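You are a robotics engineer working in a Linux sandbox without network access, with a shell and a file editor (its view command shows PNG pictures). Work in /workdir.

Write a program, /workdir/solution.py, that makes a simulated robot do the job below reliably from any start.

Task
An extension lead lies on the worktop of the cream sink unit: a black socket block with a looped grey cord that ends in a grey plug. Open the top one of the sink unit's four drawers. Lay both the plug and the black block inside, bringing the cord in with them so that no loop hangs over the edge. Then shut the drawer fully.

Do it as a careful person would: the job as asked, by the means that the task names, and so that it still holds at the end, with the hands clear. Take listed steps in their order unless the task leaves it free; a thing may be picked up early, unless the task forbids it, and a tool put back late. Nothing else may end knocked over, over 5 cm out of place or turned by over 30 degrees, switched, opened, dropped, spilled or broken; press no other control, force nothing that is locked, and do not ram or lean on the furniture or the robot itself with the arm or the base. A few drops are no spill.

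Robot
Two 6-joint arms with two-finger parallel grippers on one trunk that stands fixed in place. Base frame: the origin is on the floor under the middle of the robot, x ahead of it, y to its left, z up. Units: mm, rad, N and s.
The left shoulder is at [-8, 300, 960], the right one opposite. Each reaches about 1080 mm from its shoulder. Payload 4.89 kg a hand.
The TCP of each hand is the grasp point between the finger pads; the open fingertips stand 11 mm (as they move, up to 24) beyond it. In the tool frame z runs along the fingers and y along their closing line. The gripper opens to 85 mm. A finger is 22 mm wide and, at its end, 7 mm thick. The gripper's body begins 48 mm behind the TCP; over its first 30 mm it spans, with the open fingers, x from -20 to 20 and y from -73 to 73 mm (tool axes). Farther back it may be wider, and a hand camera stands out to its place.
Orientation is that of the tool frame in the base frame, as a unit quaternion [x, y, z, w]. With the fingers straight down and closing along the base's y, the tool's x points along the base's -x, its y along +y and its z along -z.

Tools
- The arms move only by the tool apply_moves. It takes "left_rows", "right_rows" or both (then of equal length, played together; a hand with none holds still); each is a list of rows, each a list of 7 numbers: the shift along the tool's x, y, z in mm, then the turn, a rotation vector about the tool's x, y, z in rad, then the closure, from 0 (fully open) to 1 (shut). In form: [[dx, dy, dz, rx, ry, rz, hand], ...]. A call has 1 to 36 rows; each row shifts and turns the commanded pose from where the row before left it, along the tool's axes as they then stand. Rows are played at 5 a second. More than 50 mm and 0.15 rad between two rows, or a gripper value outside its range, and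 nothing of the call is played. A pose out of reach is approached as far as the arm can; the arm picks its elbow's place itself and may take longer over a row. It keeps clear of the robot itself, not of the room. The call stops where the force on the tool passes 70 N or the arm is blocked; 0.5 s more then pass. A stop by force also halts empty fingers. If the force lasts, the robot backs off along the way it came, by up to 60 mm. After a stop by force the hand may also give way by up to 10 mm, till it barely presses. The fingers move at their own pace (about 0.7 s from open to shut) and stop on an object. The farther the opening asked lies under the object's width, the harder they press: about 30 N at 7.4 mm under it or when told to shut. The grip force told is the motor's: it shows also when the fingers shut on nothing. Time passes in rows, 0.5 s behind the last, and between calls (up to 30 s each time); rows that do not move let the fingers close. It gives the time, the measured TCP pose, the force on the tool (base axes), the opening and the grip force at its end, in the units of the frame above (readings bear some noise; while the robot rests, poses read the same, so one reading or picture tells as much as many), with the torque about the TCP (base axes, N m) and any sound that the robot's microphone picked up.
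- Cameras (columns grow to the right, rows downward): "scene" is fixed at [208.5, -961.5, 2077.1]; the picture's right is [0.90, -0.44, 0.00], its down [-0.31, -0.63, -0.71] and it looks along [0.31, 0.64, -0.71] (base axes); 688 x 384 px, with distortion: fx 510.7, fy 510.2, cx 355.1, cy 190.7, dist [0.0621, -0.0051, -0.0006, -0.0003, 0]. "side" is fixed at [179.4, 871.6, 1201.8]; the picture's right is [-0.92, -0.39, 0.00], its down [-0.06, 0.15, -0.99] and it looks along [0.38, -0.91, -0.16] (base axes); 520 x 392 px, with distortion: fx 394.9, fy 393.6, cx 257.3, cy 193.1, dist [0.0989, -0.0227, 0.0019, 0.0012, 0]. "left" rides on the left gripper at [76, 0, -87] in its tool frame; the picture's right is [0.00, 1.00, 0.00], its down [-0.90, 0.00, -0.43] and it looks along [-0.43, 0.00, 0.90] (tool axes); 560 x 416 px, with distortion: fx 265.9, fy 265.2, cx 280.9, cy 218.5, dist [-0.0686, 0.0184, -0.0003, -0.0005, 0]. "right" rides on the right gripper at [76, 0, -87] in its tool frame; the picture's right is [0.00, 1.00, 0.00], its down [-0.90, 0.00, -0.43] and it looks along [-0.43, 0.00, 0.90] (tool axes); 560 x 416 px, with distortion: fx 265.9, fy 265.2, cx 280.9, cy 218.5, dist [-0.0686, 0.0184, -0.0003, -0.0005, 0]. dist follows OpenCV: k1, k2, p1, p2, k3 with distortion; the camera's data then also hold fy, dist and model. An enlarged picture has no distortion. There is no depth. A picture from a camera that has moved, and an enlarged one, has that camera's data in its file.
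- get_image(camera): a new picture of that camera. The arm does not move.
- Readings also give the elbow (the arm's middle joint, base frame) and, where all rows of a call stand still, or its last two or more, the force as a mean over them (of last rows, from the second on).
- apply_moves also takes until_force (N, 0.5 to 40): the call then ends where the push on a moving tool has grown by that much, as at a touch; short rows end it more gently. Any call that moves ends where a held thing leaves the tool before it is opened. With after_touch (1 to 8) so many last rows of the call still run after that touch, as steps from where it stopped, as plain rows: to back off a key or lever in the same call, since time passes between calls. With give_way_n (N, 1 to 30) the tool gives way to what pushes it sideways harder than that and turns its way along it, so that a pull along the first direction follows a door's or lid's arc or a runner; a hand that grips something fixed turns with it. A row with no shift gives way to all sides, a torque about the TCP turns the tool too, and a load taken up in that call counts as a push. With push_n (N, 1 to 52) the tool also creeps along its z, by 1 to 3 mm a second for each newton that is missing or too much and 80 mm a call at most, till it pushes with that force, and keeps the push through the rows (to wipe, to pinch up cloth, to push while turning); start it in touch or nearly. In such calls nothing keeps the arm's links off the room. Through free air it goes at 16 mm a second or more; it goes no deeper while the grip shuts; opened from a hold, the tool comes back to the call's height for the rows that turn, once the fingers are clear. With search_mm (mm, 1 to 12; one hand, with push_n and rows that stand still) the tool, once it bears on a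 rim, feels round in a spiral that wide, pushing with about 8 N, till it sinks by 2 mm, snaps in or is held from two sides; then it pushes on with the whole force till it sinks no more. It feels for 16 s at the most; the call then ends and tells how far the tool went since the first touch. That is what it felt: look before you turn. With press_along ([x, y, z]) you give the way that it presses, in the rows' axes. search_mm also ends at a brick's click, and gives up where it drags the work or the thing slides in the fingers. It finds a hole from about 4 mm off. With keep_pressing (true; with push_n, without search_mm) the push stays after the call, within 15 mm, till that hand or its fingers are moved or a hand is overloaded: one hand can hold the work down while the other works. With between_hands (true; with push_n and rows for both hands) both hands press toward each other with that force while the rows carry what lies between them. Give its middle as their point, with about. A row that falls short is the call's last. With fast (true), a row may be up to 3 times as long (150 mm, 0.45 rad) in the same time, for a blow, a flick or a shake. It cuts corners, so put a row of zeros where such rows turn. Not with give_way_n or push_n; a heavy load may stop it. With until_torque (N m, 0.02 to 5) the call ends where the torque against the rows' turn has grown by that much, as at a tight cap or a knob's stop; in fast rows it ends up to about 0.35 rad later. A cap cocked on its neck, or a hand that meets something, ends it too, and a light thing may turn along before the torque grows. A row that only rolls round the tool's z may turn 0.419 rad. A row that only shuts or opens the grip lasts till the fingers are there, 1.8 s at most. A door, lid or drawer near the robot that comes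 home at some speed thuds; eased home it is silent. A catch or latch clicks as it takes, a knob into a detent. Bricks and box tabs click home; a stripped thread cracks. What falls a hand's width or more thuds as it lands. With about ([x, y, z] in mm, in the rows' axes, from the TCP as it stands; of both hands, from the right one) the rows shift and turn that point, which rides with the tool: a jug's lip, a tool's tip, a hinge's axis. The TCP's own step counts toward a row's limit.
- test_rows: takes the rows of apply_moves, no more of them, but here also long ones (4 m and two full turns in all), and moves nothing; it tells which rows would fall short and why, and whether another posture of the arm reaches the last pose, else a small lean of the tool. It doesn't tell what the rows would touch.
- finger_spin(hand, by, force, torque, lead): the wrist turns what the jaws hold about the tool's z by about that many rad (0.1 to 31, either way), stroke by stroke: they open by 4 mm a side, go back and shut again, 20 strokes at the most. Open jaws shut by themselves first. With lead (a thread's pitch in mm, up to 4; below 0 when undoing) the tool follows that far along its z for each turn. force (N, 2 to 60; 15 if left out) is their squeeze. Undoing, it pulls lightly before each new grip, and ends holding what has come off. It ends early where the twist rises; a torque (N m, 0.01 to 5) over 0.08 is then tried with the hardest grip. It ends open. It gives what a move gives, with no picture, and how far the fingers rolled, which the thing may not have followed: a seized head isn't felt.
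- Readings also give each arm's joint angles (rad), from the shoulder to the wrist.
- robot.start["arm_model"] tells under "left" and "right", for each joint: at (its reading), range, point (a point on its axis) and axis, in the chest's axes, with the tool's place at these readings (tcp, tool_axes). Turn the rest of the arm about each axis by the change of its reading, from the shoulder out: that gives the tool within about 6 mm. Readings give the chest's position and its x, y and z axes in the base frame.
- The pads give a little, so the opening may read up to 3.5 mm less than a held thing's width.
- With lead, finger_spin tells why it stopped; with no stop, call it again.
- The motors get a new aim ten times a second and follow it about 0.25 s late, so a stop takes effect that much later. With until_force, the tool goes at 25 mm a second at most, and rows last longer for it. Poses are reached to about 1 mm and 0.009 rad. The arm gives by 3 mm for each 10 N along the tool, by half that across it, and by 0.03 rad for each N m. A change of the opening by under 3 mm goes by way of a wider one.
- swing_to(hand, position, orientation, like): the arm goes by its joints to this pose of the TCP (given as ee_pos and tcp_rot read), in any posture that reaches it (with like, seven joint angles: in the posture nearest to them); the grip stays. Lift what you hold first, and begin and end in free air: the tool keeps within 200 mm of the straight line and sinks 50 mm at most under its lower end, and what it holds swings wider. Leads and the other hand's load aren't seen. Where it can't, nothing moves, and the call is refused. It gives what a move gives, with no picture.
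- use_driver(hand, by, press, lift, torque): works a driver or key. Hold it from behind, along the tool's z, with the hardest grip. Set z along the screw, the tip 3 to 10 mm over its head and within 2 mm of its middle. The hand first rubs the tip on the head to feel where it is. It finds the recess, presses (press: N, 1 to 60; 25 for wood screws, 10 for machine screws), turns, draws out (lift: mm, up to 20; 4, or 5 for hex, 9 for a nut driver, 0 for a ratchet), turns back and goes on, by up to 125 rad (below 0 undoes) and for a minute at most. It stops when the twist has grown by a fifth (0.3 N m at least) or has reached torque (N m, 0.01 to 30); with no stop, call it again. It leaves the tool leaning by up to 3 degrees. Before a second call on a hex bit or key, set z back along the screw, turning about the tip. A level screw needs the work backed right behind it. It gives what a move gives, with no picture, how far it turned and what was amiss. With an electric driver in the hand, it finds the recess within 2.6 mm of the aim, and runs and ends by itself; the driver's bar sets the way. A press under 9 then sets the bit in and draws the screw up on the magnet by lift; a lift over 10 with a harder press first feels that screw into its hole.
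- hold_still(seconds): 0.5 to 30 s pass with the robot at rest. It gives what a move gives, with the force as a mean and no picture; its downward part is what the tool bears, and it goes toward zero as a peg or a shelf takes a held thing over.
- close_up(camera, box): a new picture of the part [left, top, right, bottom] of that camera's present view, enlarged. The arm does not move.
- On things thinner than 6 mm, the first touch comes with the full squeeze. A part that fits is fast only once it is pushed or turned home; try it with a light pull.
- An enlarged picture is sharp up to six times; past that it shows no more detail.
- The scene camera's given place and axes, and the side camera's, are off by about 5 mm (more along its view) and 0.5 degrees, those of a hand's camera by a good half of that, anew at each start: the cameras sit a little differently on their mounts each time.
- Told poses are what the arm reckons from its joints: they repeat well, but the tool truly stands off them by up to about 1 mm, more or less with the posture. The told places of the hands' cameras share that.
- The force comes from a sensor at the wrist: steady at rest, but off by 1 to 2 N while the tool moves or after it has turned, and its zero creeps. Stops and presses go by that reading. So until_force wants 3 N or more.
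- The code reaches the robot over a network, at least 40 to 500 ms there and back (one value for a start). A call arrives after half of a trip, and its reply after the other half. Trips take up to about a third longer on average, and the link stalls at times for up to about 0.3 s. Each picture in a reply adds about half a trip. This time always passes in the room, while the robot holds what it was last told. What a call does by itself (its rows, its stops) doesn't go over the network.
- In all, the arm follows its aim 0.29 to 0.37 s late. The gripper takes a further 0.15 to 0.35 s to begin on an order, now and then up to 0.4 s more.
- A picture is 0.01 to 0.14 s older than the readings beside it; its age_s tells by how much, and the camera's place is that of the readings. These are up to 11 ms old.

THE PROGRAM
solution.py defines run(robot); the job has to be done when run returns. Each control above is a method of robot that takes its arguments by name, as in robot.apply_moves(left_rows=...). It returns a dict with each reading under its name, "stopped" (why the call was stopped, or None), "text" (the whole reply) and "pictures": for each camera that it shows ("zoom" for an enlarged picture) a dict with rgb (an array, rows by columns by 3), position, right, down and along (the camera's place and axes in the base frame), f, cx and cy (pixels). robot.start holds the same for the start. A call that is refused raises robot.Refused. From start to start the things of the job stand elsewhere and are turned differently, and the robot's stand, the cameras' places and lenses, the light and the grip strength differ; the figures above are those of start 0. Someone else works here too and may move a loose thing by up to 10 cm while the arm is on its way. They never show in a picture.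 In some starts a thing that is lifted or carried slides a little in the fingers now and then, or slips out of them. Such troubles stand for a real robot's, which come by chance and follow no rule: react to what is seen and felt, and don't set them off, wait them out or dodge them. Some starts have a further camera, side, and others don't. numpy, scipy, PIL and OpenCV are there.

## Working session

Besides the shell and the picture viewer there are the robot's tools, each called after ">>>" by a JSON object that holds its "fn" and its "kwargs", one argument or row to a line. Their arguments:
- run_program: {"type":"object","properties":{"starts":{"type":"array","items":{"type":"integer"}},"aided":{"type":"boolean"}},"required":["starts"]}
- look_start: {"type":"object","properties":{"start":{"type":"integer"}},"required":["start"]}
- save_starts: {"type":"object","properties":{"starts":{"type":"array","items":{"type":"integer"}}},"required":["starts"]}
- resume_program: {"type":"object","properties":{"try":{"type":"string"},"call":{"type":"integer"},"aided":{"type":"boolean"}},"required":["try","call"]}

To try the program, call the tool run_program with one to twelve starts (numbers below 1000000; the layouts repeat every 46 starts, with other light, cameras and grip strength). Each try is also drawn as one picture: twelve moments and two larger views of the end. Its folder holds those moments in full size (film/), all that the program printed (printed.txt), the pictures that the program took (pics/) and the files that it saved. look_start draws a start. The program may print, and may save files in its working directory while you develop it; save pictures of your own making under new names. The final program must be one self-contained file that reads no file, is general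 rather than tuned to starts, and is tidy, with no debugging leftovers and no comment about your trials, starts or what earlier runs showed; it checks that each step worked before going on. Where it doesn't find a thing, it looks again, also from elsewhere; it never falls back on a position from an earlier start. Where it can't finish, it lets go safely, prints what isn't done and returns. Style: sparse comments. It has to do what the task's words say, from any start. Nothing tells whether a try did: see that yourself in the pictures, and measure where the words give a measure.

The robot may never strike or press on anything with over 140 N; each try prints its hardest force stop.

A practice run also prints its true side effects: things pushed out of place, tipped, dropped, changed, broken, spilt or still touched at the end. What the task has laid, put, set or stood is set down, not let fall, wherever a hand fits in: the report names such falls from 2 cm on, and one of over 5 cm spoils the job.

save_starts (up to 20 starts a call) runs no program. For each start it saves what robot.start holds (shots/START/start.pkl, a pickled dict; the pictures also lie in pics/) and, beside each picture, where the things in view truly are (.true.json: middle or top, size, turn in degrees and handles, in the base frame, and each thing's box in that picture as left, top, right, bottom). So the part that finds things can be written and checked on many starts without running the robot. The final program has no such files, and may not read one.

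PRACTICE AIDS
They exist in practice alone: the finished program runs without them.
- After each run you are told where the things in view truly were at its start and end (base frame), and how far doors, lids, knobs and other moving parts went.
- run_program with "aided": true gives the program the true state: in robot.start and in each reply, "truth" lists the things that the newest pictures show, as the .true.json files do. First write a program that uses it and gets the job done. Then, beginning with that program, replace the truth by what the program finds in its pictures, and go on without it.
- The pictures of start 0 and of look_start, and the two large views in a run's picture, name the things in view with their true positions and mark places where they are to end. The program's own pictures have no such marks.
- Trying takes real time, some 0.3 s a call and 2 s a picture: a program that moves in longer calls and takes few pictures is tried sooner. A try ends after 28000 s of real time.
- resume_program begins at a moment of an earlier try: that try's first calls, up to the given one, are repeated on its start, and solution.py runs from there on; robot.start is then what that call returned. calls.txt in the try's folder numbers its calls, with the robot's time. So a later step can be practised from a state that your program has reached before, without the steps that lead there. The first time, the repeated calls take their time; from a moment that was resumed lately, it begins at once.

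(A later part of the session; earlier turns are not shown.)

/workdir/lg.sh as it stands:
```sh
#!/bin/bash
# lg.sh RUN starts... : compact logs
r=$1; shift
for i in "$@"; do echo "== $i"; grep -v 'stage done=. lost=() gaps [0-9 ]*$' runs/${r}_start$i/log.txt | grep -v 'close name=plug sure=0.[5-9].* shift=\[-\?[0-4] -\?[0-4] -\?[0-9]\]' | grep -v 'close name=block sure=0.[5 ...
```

>>> {"fn": "run_program", "kwargs": {
  "starts": [4,16,21,23,28,29,30,31,32,33,34,35],
  "aided": true
}}

```text
start 4: the program ran to its end; ended at 620 s after 300 calls; force stops 0; side effects: none; picture: runs/016_start4/film.png
truly, at the start (base frame, mm): top sink unit drawer middle [964.0, 273.0, 787.0], slid to 0.0 (shut 0.0, open 475.0); extension plug middle [1010.0, -102.0, 928.0], turned 40.0 degrees; extension block middle [841.0, 184.0, 938.0], turned 123.0 degrees; extension block switch middle [815.0, 220.0, 967.0], turned to -10.0 degrees (shut -10.0, open 10.0); extension lead middle [859.0, 202.0, 931.0]
truly, at the end (base frame, mm): top sink unit drawer middle [964.0, 273.0, 787.0], slid to -0.0 (shut 0.0, open 475.0); extension plug middle [1044.0, 31.0, 787.0], turned -7.0 degrees; extension block middle [1018.0, 340.0, 798.0], turned 120.0 degrees
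truly, parts that move: top sink unit drawer slides from 0 (shut) to 475 (open) mm: 0 at the start, 0 to 463.5 on the way, -0 at the end; extension block switch turns from -10 (shut) to 10 (open) degrees: -10 at the start, -10 to -10 on the way, -10 at the end; second sink unit drawer slides from 0 (shut) to 475 (open) mm: 0 at the start, 0 to 0 on the way, 0 at the end; third sink unit drawer slides from 0 (shut) to 475 (open) mm: 0 at the start, 0 to 0 on the way, 0 at the end; soap pump slides from 0 (shut) to 13 (open) mm: -0 at the start, -0 to -0 on the way, -0 at the end

start 16: the program ran to its end; ended at 156 s after 65 calls; force stops 0; side effects: none; picture: runs/016_start16/film.png
truly, at the start (base frame, mm): top sink unit drawer middle [925.0, -39.0, 787.0], slid to 0.0 (shut 0.0, open 475.0); extension plug middle [994.0, -21.0, 932.0], turned 15.0 degrees; extension block middle [973.0, 233.0, 938.0], turned 13.0 degrees
truly, at the end (base frame, mm): top sink unit drawer middle [925.0, -39.0, 787.0], slid to 0.0 (shut 0.0, open 475.0); extension plug middle [846.0, -200.0, 789.0], turned 5.0 degrees; extension block middle [853.0, 50.0, 796.0], turned 10.0 degrees
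truly, parts that move: top sink unit drawer slides from 0 (shut) to 475 (open) mm: 0 at the start, 0 to 462.8 on the way, 0 at the end; soap pump slides from 0 (shut) to 13 (open) mm: -0 at the start, -0 to -0 on the way, -0 at the end; second sink unit drawer slides from 0 (shut) to 475 (open) mm: 0 at the start, 0 to 0 on the way, 0 at the end; third sink unit drawer slides from 0 (shut) to 475 (open) mm: 0 at the start, 0 to 0 on the way, 0 at the end; extension block switch turns from -10 (shut) to 10 (open) degrees: -10 at the start, -10 to -10 on the way, -10 at the end

start 21: the program ran to its end; ended at 201 s after 85 calls; force stops 0; side effects: none; picture: runs/016_start21/film.png
truly, at the start (base frame, mm): top sink unit drawer middle [1025.0, 61.0, 787.0], slid to 0.0 (shut 0.0, open 475.0); extension plug middle [813.0, -249.0, 928.0], turned 23.0 degrees; extension block middle [818.0, 192.0, 933.0], turned 43.0 degrees; extension block switch middle [851.0, 223.0, 959.0], turned to -10.0 degrees (shut -10.0, open 10.0)
truly, at the end (base frame, mm): top sink unit drawer middle [1025.0, 61.0, 787.0], slid to 0.0 (shut 0.0, open 475.0); extension plug middle [951.0, -94.0, 787.0], turned -2.0 degrees; extension block middle [1047.0, 179.0, 790.0], turned 71.0 degrees
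truly, parts that move: top sink unit drawer slides from 0 (shut) to 475 (open) mm: 0 at the start, 0 to 461.1 on the way, 0 at the end; extension block switch turns from -10 (shut) to 10 (open) degrees: -10 at the start, -10 to -10 on the way, -10 at the end; second sink unit drawer slides from 0 (shut) to 475 (open) mm: 0 at the start, 0 to 0 on the way, 0 at the end; third sink unit drawer slides from 0 (shut) to 475 (open) mm: 0 at the start, 0 to 0 on the way, 0 at the end; soap pump slides from 0 (shut) to 13 (open) mm: -0 at the start, -0 to -0 on the way, -0 at the end

start 23: the program ran to its end; ended at 171 s after 66 calls; force stops 0; side effects: none; picture: runs/016_start23/film.png
truly, at the start (base frame, mm): top sink unit drawer middle [875.0, -289.0, 787.0], slid to 0.0 (shut 0.0, open 475.0); extension plug middle [962.0, -437.0, 931.0], turned -64.0 degrees; extension block middle [742.0, -191.0, 933.0], turned 33.0 degrees
truly, at the end (base frame, mm): top sink unit drawer middle [875.0, -289.0, 787.0], slid to 0.0 (shut 0.0, open 475.0); extension plug middle [811.0, -409.0, 788.0], turned -110.0 degrees; extension block middle [811.0, -106.0, 790.0], turned -7.0 degrees
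truly, parts that move: top sink unit drawer slides from 0 (shut) to 475 (open) mm: 0 at the start, 0 to 310 on the way, 0 at the end; extension block switch turns from -10 (shut) to 10 (open) degrees: -10 at the start, -10 to -10 on the way, -10 at the end; second sink unit drawer slides from 0 (shut) to 475 (open) mm: 0 at the start, 0 to 0 on the way, 0 at the end; third sink unit drawer slides from 0 (shut) to 475 (open) mm: 0 at the start, 0 to 0 on the way, 0 at the end; soap pump slides from 0 (shut) to 13 (open) mm: -0 at the start, -0 to -0 on the way, -0 at the end

start 28: the program ran to its end; ended at 224 s after 94 calls; force stops 0; side effects: none; picture: runs/016_start28/film.png
truly, at the start (base frame, mm): top sink unit drawer middle [825.0, 61.0, 787.0], slid to 0.0 (shut 0.0, open 475.0); extension plug middle [744.0, -145.0, 930.0], turned 18.0 degrees; extension block middle [900.0, 86.0, 940.0], turned 11.0 degrees
truly, at the end (base frame, mm): top sink unit drawer middle [464.0, 61.0, 787.0], slid to 360.5 (shut 0.0, open 475.0); extension plug middle [446.0, -123.0, 788.0], turned 132.0 degrees; top sink unit drawer inside top [531.0, 61.0, 768.0], turned -90.0 degrees; extension block middle [609.0, 210.0, 796.0], turned 97.0 degrees; soap pump middle [1038.0, 297.0, 1054.0], slid to -0.0 (shut 0.0, open 13.0)
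truly, parts that move: top sink unit drawer slides from 0 (shut) to 475 (open) mm: 0 at the start, 0 to 360.5 on the way, 360.5 at the end; second sink unit drawer slides from 0 (shut) to 475 (open) mm: 0 at the start, 0 to 0 on the way, 0 at the end; extension block switch turns from -10 (shut) to 10 (open) degrees: -8.8 at the start, -8.8 to -4.6 on the way, -4.6 at the end; third sink unit drawer slides from 0 (shut) to 475 (open) mm: 0 at the start, 0 to 0 on the way, 0 at the end; soap pump slides from 0 (shut) to 13 (open) mm: -0 at the start, -0 to -0 on the way, -0 at the end; tap spout turns from 0 (shut) to 60 (open) degrees: 0 at the start, 0 to 0 on the way, 0 at the end
Not done: no hand can get at the plug

start 29: the program ran to its end; ended at 170 s after 67 calls; force stops 0; side effects: none; picture: runs/016_start29/film.png
truly, at the start (base frame, mm): top sink unit drawer middle [875.0, -89.0, 787.0], slid to 0.0 (shut 0.0, open 475.0); extension plug middle [789.0, -51.0, 930.0], turned -108.0 degrees; extension block middle [878.0, 175.0, 943.0], turned 4.0 degrees; extension lead middle [870.0, 114.0, 918.0]; extension block switch middle [923.0, 176.0, 972.0], turned to -10.0 degrees (shut -10.0, open 10.0)
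truly, at the end (base frame, mm): top sink unit drawer middle [875.0, -89.0, 787.0], slid to -0.0 (shut 0.0, open 475.0); extension plug middle [835.0, -225.0, 788.0], turned -79.0 degrees; extension block middle [847.0, 19.0, 801.0], turned 26.0 degrees
truly, parts that move: top sink unit drawer slides from 0 (shut) to 475 (open) mm: 0 at the start, 0 to 410.6 on the way, -0 at the end; extension block switch turns from -10 (shut) to 10 (open) degrees: -10 at the start, -10 to -10 on the way, -10 at the end; second sink unit drawer slides from 0 (shut) to 475 (open) mm: 0 at the start, 0 to 0 on the way, 0 at the end; third sink unit drawer slides from 0 (shut) to 475 (open) mm: 0 at the start, 0 to 0 on the way, 0 at the end; soap pump slides from 0 (shut) to 13 (open) mm: -0 at the start, -0 to -0 on the way, -0 at the end

start 30: the program ran to its end; ended at 147 s after 66 calls; force stops 0; side effects: none; picture: runs/016_start30/film.png
truly, at the start (base frame, mm): top sink unit drawer middle [975.0, 111.0, 787.0], slid to 0.0 (shut 0.0, open 475.0); extension plug middle [935.0, -186.0, 926.0], turned 55.0 degrees; extension block middle [896.0, 342.0, 955.0], turned 158.0 degrees; extension block switch middle [864.0, 383.0, 965.0], turned to -10.0 degrees (shut -10.0, open 10.0)
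truly, at the end (base frame, mm): top sink unit drawer middle [975.0, 111.0, 787.0], slid to 0.0 (shut 0.0, open 475.0); extension plug middle [909.0, -72.0, 784.0], turned 43.0 degrees; extension block middle [890.0, 232.0, 797.0], turned 165.0 degrees
truly, parts that move: top sink unit drawer slides from 0 (shut) to 475 (open) mm: 0 at the start, 0 to 461.3 on the way, 0 at the end; extension block switch turns from -10 (shut) to 10 (open) degrees: -10 at the start, -10 to -10 on the way, -10 at the end; second sink unit drawer slides from 0 (shut) to 475 (open) mm: 0 at the start, 0 to 0 on the way, 0 at the end; third sink unit drawer slides from 0 (shut) to 475 (open) mm: 0 at the start, 0 to 0 on the way, 0 at the end; soap pump slides from 0 (shut) to 13 (open) mm: -0 at the start, -0 to -0 on the way, -0 at the end

start 31: the program ran to its end; ended at 181 s after 67 calls; force stops 0; side effects: none; picture: runs/016_start31/film.png
truly, at the start (base frame, mm): top sink unit drawer middle [975.0, -89.0, 787.0], slid to 0.0 (shut 0.0, open 475.0); extension plug middle [1053.0, -213.0, 930.0], turned -100.0 degrees; extension block middle [881.0, 152.0, 933.0], turned 86.0 degrees; extension block switch middle [884.0, 198.0, 959.0], turned to -10.0 degrees (shut -10.0, open 10.0)
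truly, at the end (base frame, mm): top sink unit drawer middle [975.0, -89.0, 787.0], slid to 0.0 (shut 0.0, open 475.0); extension plug middle [957.0, -272.0, 788.0], turned -130.0 degrees; extension block middle [929.0, 46.0, 790.0], turned 78.0 degrees
truly, parts that move: top sink unit drawer slides from 0 (shut) to 475 (open) mm: 0 at the start, 0 to 464.6 on the way, 0 at the end; extension block switch turns from -10 (shut) to 10 (open) degrees: -10 at the start, -10 to -10 on the way, -10 at the end; second sink unit drawer slides from 0 (shut) to 475 (open) mm: 0 at the start, 0 to 0 on the way, 0 at the end; third sink unit drawer slides from 0 (shut) to 475 (open) mm: 0 at the start, 0 to 0 on the way, 0 at the end; soap pump slides from 0 (shut) to 13 (open) mm: -0 at the start, -0 to -0 on the way, -0 at the end

start 32: the program ran to its end; ended at 167 s after 66 calls; force stops 0; side effects: none; picture: runs/016_start32/film.png
truly, at the start (base frame, mm): top sink unit drawer middle [925.0, 61.0, 787.0], slid to 0.0 (shut 0.0, open 475.0); extension plug middle [864.0, -181.0, 927.0], turned 51.0 degrees; extension block middle [842.0, 388.0, 937.0], turned 26.0 degrees; extension block switch middle [882.0, 408.0, 965.0], turned to -10.0 degrees (shut -10.0, open 10.0); extension lead middle [942.0, 226.0, 918.0]
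truly, at the end (base frame, mm): top sink unit drawer middle [925.0, 61.0, 787.0], slid to 0.0 (shut 0.0, open 475.0); extension plug middle [917.0, -165.0, 785.0], turned 17.0 degrees; extension block middle [873.0, 208.0, 795.0], turned 44.0 degrees
truly, parts that move: top sink unit drawer slides from 0 (shut) to 475 (open) mm: 0 at the start, 0 to 460 on the way, 0 at the end; extension block switch turns from -10 (shut) to 10 (open) degrees: -10 at the start, -10 to -10 on the way, -10 at the end; second sink unit drawer slides from 0 (shut) to 475 (open) mm: 0 at the start, 0 to 0 on the way, 0 at the end; third sink unit drawer slides from 0 (shut) to 475 (open) mm: 0 at the start, 0 to 0 on the way, 0 at the end; soap pump slides from 0 (shut) to 13 (open) mm: -0 at the start, -0 to -0 on the way, -0 at the end

start 33: the program ran to its end; ended at 160 s after 69 calls; force stops 0; side effects: none; picture: runs/016_start33/film.png
truly, at the start (base frame, mm): top sink unit drawer middle [1024.0, -139.0, 787.0], slid to 0.0 (shut 0.0, open 475.0); extension plug middle [855.0, -260.0, 927.0], turned 72.0 degrees; extension block middle [876.0, 126.0, 950.0], turned -104.0 degrees
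truly, at the end (base frame, mm): top sink unit drawer middle [1024.0, -139.0, 787.0], slid to 0.0 (shut 0.0, open 475.0); extension plug middle [1130.0, -357.0, 784.0], turned 109.0 degrees; extension block middle [936.0, 18.0, 811.0], turned -68.0 degrees
truly, parts that move: top sink unit drawer slides from 0 (shut) to 475 (open) mm: 0 at the start, 0 to 462.8 on the way, 0 at the end; extension block switch turns from -10 (shut) to 10 (open) degrees: -10 at the start, -10 to -10 on the way, -10 at the end; second sink unit drawer slides from 0 (shut) to 475 (open) mm: 0 at the start, 0 to 0 on the way, 0 at the end; third sink unit drawer slides from 0 (shut) to 475 (open) mm: 0 at the start, 0 to 0 on the way, 0 at the end; soap pump slides from 0 (shut) to 13 (open) mm: -0 at the start, -0 to -0 on the way, -0 at the end

start 34: the program ran to its end; ended at 166 s after 66 calls; force stops 0; side effects: none; picture: runs/016_start34/film.png
truly, at the start (base frame, mm): top sink unit drawer middle [825.0, 61.0, 787.0], slid to 0.0 (shut 0.0, open 475.0); extension plug middle [865.0, -133.0, 931.0], turned -100.0 degrees; extension block middle [836.0, 188.0, 937.0], turned 6.0 degrees
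truly, at the end (base frame, mm): top sink unit drawer middle [825.0, 61.0, 787.0], slid to 0.0 (shut 0.0, open 475.0); extension plug middle [739.0, -122.0, 789.0], turned -125.0 degrees; extension block middle [786.0, 181.0, 794.0], turned -8.0 degrees
truly, parts that move: top sink unit drawer slides from 0 (shut) to 475 (open) mm: 0 at the start, 0 to 363.1 on the way, 0 at the end; extension block switch turns from -10 (shut) to 10 (open) degrees: -10 at the start, -10 to -10 on the way, -10 at the end; second sink unit drawer slides from 0 (shut) to 475 (open) mm: 0 at the start, 0 to 0 on the way, 0 at the end; third sink unit drawer slides from 0 (shut) to 475 (open) mm: 0 at the start, 0 to 0 on the way, 0 at the end; soap pump slides from 0 (shut) to 13 (open) mm: 0 at the start, 0 to 0 on the way, 0 at the end

start 35: the program ran to its end; ended at 149 s after 66 calls; force stops 0; side effects: none; picture: runs/016_start35/film.png
truly, at the start (base frame, mm): top sink unit drawer middle [1025.0, 61.0, 787.0], slid to 0.0 (shut 0.0, open 475.0); extension plug middle [1044.0, -224.0, 931.0], turned -1.0 degrees; extension block middle [905.0, 205.0, 933.0], turned 56.0 degrees
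truly, at the end (base frame, mm): top sink unit drawer middle [1025.0, 61.0, 787.0], slid to -0.0 (shut 0.0, open 475.0); extension plug middle [1015.0, -100.0, 790.0], turned -72.0 degrees; extension block middle [963.0, 197.0, 790.0], turned 60.0 degrees
truly, parts that move: top sink unit drawer slides from 0 (shut) to 475 (open) mm: 0 at the start, 0 to 464.6 on the way, -0 at the end; extension block switch turns from -10 (shut) to 10 (open) degrees: -10 at the start, -10 to -10 on the way, -10 at the end; second sink unit drawer slides from 0 (shut) to 475 (open) mm: 0 at the start, 0 to 0 on the way, 0 at the end; third sink unit drawer slides from 0 (shut) to 475 (open) mm: 0 at the start, 0 to 0 on the way, 0 at the end; soap pump slides from 0 (shut) to 13 (open) mm: -0 at the start, -0 to -0 on the way, -0 at the end
```

```bash
cd /workdir; ./lg.sh 016 4 | cut -c1-150; ./lg.sh 016 28 | cut -c1-150; ./lg.sh 016 33 | cut -c1-150;  grep -H "SHORT\|leant\|thud" runs/016_start*/log.txt | grep -v "start4/" | cut -c1-220 | head; grep -h " shut\|^1.. shut\|^2.. shut" runs/016_start*/log.txt | cut -c1-70
```

```text
== 4
 37 opened travel=463 hand=left twist=[90 -20 0] TRUE out462.1
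 46 look level=910 sure=b0.72 p0.63 at=([95 22 940] [26 -303 934]) cord=1088 top=972 TRUE [94 23 938] [11 -298 928] top957 out462.1
 46 plan cost=inf moves=None 
 65 cord hand=left at=[49 -224 940] to=[153 -92 948] cost=4.57 gaps 32 85 
 71 take there=True short=(-0.58) want=(8) gaps 6 85 
 80 moved off=[-0 -0 1] gaps 6 85 
 92 look level=910 sure=b0.66 p0.83 at=([120 152 939] [129 -178 936]) cord=1008 top=983 TRUE [119 153 938] [123 -175 928] top956 out462.1
 92 plan cost=inf moves=None 
108 cord hand=left at=[102 247 989] to=[112 247 997] cost=2.28 gaps 32 85 
114 take there=True short=(0.44) want=(8) gaps 0 85 
126 look level=910 sure=b0.66 p0.85 at=([119 152 939] [129 -178 936]) cord=920 top=955 TRUE [119 153 938] [123 -175 928] top956 out462.1
126 plan cost=inf moves=None 
145 cord hand=left at=[120 280 965] to=[131 280 973] cost=1.97 gaps 32 85 
151 take there=True short=(-0.48) want=(8) gaps 6 85 
153 moved off=[0 -0 1] gaps 6 85 
167 look level=910 sure=b0.71 p0.84 at=([120 155 939] [128 -179 936]) cord=1016 top=971 TRUE [119 155 939] [123 -176 928] top957 out462.1
167 plan cost=inf moves=None 
183 cord hand=left at=[132 274 964] to=[141 274 972] cost=1.85 gaps 32 85 
189 take there=True short=(0.18) want=(8) gaps 5 85 
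191 moved off=[1 -0 0] gaps 5 85 
204 look level=910 sure=b0.69 p0.82 at=([121 157 939] [128 -177 936]) cord=1032 top=954 TRUE [119 158 938] [122 -175 928] top957 out462.1
204 plan cost=inf moves=None 
222 cord hand=left at=[137 250 961] to=[147 250 969] cost=1.21 gaps 32 85 
228 take there=True short=(0.18) want=(8) gaps 5 85 
230 moved off=[0 0 0] gaps 5 85 
244 look level=910 sure=b0.73 p0.83 at=([125 161 939] [127 -175 935]) cord=872 top=953 TRUE [123 162 939] [120 -172 928] top957 out462.1
244 plan cost=inf moves=None 
262 cord hand=left at=[158 291 962] to=[163 291 970] cost=2.12 gaps 32 85 
268 take there=True short=(0.33) want=(8) gaps 5 85 
270 moved off=[-0 -0 -0] gaps 5 85 
285 look level=910 sure=b0.75 p0.85 at=([126 163 939] [124 -173 935]) cord=880 top=963 TRUE [126 164 939] [118 -171 928] top957 out462.1
285 plan cost=inf moves=None 
303 cord hand=left at=[165 286 961] to=[169 286 969] cost=2.16 gaps 32 85 
309 take there=True short=(-0.28) want=(8) gaps 5 85 
311 moved off=[-0 0 1] gaps 5 85 
325 look level=910 sure=b0.75 p0.83 at=([130 164 939] [122 -171 936]) cord=872 top=970 TRUE [129 165 939] [116 -169 928] top958 out462.1
325 plan cost=inf moves=None 
344 cord hand=left at=[167 274 965] to=[167 274 973] cost=1.98 gaps 32 85 
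350 take there=True short=(0.62) want=(8) gaps 5 85 
352 moved off=[-0 0 0] gaps 5 85 
366 look level=910 sure=b0.76 p0.85 at=([128 167 939] [121 -169 935]) cord=896 top=968 TRUE [127 168 939] [114 -166 928] top957 out462.1
366 plan cost=8.79 moves=((left block 0.07 72 1.70 [-148 90 789]) (right plug 7.58 40 49 [-298 -170 797])) 
378 close name=plug sure=0.48 shift=[-1 -1 0] turn=[0 0 0] 
389 take there=True short=(-0.42 -0.57) want=(72 40) gaps 73 48 
389 clear shift=[0 0 0] gaps 73 48 
389 feed length=262 room=210 rise=70 back=43 first=40 second=30 gaps 73 48 
405 down hand=left z=1.04 gaps 73 48 
409 down hand=right z=0.46 gaps 73 48 
423 look level=768 sure=b0.61 p0.83 at=([-143 86 800] [-297 -203 794]) cord=1032 top=853 TRUE [-144 88 800] [-302 -198 786] top856 out462.0
436 cord hand=left at=[-104 260 868] to=[-103 195 804] cost=0.94 gaps 32 85 
442 take there=True short=(1.11) want=(8) gaps 13 85 
   row 3 (left hand): forcei l([-1 1 -0] [-104 261 867])
444 moved off=[-47 46 63] gaps 12 85 
456 look level=768 sure=b0.61 p0.84 at=([-143 86 800] [-297 -203 794]) cord=952 top=853 TRUE [-144 88 800] [-302 -198 786] top856 out462.1
469 cord hand=left at=[-101 260 869] to=[-103 195 804] cost=0.88 gaps 32 85 
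475 take there=True short=(1.53) want=(8) gaps 12 85 
   row 2 (left hand): forcei l([-1 1 -1] [-101 261 868])
477 moved off=[-45 48 64] gaps 12 85 
490 look level=768 sure=b0.59 p0.83 at=([-144 87 800] [-297 -203 794]) cord=944 top=854 TRUE [-144 88 800] [-302 -198 786] top857 out462.1
504 cord hand=left at=[-96 260 864] to=[-103 195 804] cost=0.50 gaps 32 85 
510 take there=True short=(-0.23) want=(8) gaps 14 85 
   row 3 (left hand): forcei l([-0 0 0] [-97 261 864])
512 moved off=[-42 52 60] gaps 14 85 
526 look level=768 sure=b0.60 p0.82 at=([-145 87 800] [-298 -203 794]) cord=984 top=854 TRUE [-145 88 800] [-303 -198 786] top857 out463.5
542 cord hand=right at=[-120 256 865] to=[-103 180 804] cost=1.32 gaps 85 32 
548 take there=True short=(-5.80) want=(8) gaps 85 6 
555 moved off=[-1 0 0] gaps 85 6 
571 look level=768 sure=b0.61 p0.79 at=([-132 8 798] [-329 -230 797]) cord=1024 top=824 TRUE [-133 8 798] [-332 -228 786] top815 out463.5
   SHORT 584 left (5.57 0.01) [431 -233 959] ["left joints allow a turn about the tool's z of: [3.142, -2.967]"]
   TEXT heard: click 
   row 10 (left hand): force l([-2 -2 -1] [8 1 806])
613 shut travel=2.87 force=(-1.80 -1.60 -0.60) gaps 22 85 TRUE out-0.0
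== 28
 36 opened travel=363 hand=right twist=[90 0 0] TRUE out360.5
 48 look level=910 sure=b0.60 p0.84 at=([320 25 939] [172 -211 935]) cord=1024 top=1002 TRUE [319 25 940] [163 -206 930] top1004 out360.5 SWITCH -8.8
 48 plan cost=5.60 moves=((left block 4.02 72 13 [-171 59 813]) (right plug 0.00 40 0.00 [-233 -187 792]))  SWITCH -8.8
 82 take there=True short=(-0.44 -0.47) want=(72 40) gaps 72 46  SWITCH -8.4
 82 clear shift=[-55 -95 0] gaps 72 46  SWITCH -8.4
 86 feed length=246 room=189 rise=70 back=40 first=44 second=30 gaps 72 46  SWITCH -8.4
 88 stage done=0 lost=() gaps 72 46  SWITCH -8.4
 93 stage done=1 lost=() gaps 72 46  SWITCH -8.4
 96 stage done=2 lost=() gaps 72 46  SWITCH -8.4
 98 stage done=3 lost=() gaps 72 46  SWITCH -8.4
101 stage done=4 lost=() gaps 72 46  SWITCH -8.4
102 stage done=5 lost=() gaps 72 46  SWITCH -8.4
107 down hand=left z=0.67 gaps 72 46  SWITCH -8.4
112 down hand=right z=-0.03 gaps 72 46  SWITCH -8.4
130 look level=768 sure=b0.59 p0.89 at=([-139 74 798] [-233 -190 794]) cord=920 top=862 TRUE [-139 74 797] [-240 -187 788] top862 out360.4 SWITCH -7.1
146 cord hand=left at=[-53 197 872] to=[-123 210 804] cost=0.50 gaps 32 85  SWITCH -7.1
153 take there=True short=(0.67) want=(8) gaps 6 85  SWITCH -7.1
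161 moved off=[-0 0 0] gaps 6 85  SWITCH -6.7
181 look level=768 sure=b0.51 p0.48 at=([34 148 805] None) cord=976 top=877 TRUE [29 149 796] [-135 -184 788] top879 out360.5 SWITCH -4.6
202 look level=910 sure=b0.51 p0.48 at=([34 148 805] None) cord=976 top=877 TRUE [29 149 796] [-135 -184 788] out360.5
223 look level=910 sure=b0.51 p0.48 at=([34 148 805] None) cord=976 top=877 TRUE [29 149 796] [-135 -184 788] out360.5
Not done: no hand can get at the plug
== 33
 35 opened travel=464 hand=left twist=[90 0 0] TRUE out462.2
 44 look level=910 sure=b0.74 p0.90 at=([97 265 951] [85 -123 934]) cord=1080 top=999 TRUE [97 265 950] [76 -121 927] top966 out462.2
 44 plan cost=2.15 moves=((left block 0.79 72 6.56 [-238 148 801]) (right plug 0.83 40 0.00 [-122 -169 796])) 
 70 take there=True short=(0.03 -0.90) want=(72 40) gaps 76 45 
 70 clear shift=[0 0 0] gaps 76 45 
 70 feed length=181 room=167 rise=70 back=0 first=50 second=30 gaps 76 45 
   row 4 (left hand): the held thing left the tool; the commanded pose is now the measured one l([-1 0 -2] [-230 148 968]) r([0 0 -3] [-132 -170 904])
   TEXT heard: thud 
 80 stage done=3 lost=(left) gaps 18 46 
 95 down hand=right z=6.20 gaps 85 45 
110 look level=768 sure=b0.54 p0.88 at=([-295 155 800] [-111 -212 794]) cord=912 top=819 TRUE [-294 157 810] [-118 -216 784] top821 out462.2
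   row 11 (left hand): force l([-4 1 -0] [12 -1 805])
   TEXT heard: click 
152 shut travel=-1.33 force=(-3.80 0.90 -0.10) gaps 22 85 TRUE out-0.0
runs/016_start33/log.txt:   TEXT heard: thud 
runs/016_start34/log.txt:   SHORT 158 right (7.10 0.01) [598 61 805] ["right joints allow a turn about the tool's z of: [1.047, -4.887]"]
149 shut travel=-0.57 force=(-3.90 -0.10 0.50) gaps 22 85 TRUE out-0.0
193 shut travel=-1.85 force=(-3.10 0.90 0.00) gaps 22 85 TRUE out-0.0
162 shut travel=1.50 force=(-1.80 0.70 0.30) gaps 22 85 TRUE out-0.0
162 shut travel=0.75 force=(-2.90 -0.10 0.40) gaps 22 85 TRUE out-0.0
140 shut travel=-1.08 force=(-2.10 -0.50 -0.40) gaps 85 22 TRUE out-0.
172 shut travel=-1.14 force=(-3.70 0.90 -0.10) gaps 22 85 TRUE out-0.0
158 shut travel=0.27 force=(-3.50 -0.60 -0.10) gaps 85 21 TRUE out-0.0
152 shut travel=-1.33 force=(-3.80 0.90 -0.10) gaps 22 85 TRUE out-0.0
158 shut travel=-1.11 force=(-8.30 -2.60 2.70) gaps 85 22 TRUE out-0.0
141 shut travel=-3.57 force=(-4.30 0.60 0.00) gaps 22 85 TRUE out-0.0
613 shut travel=2.87 force=(-1.80 -1.60 -0.60) gaps 22 85 TRUE out-0.0
```

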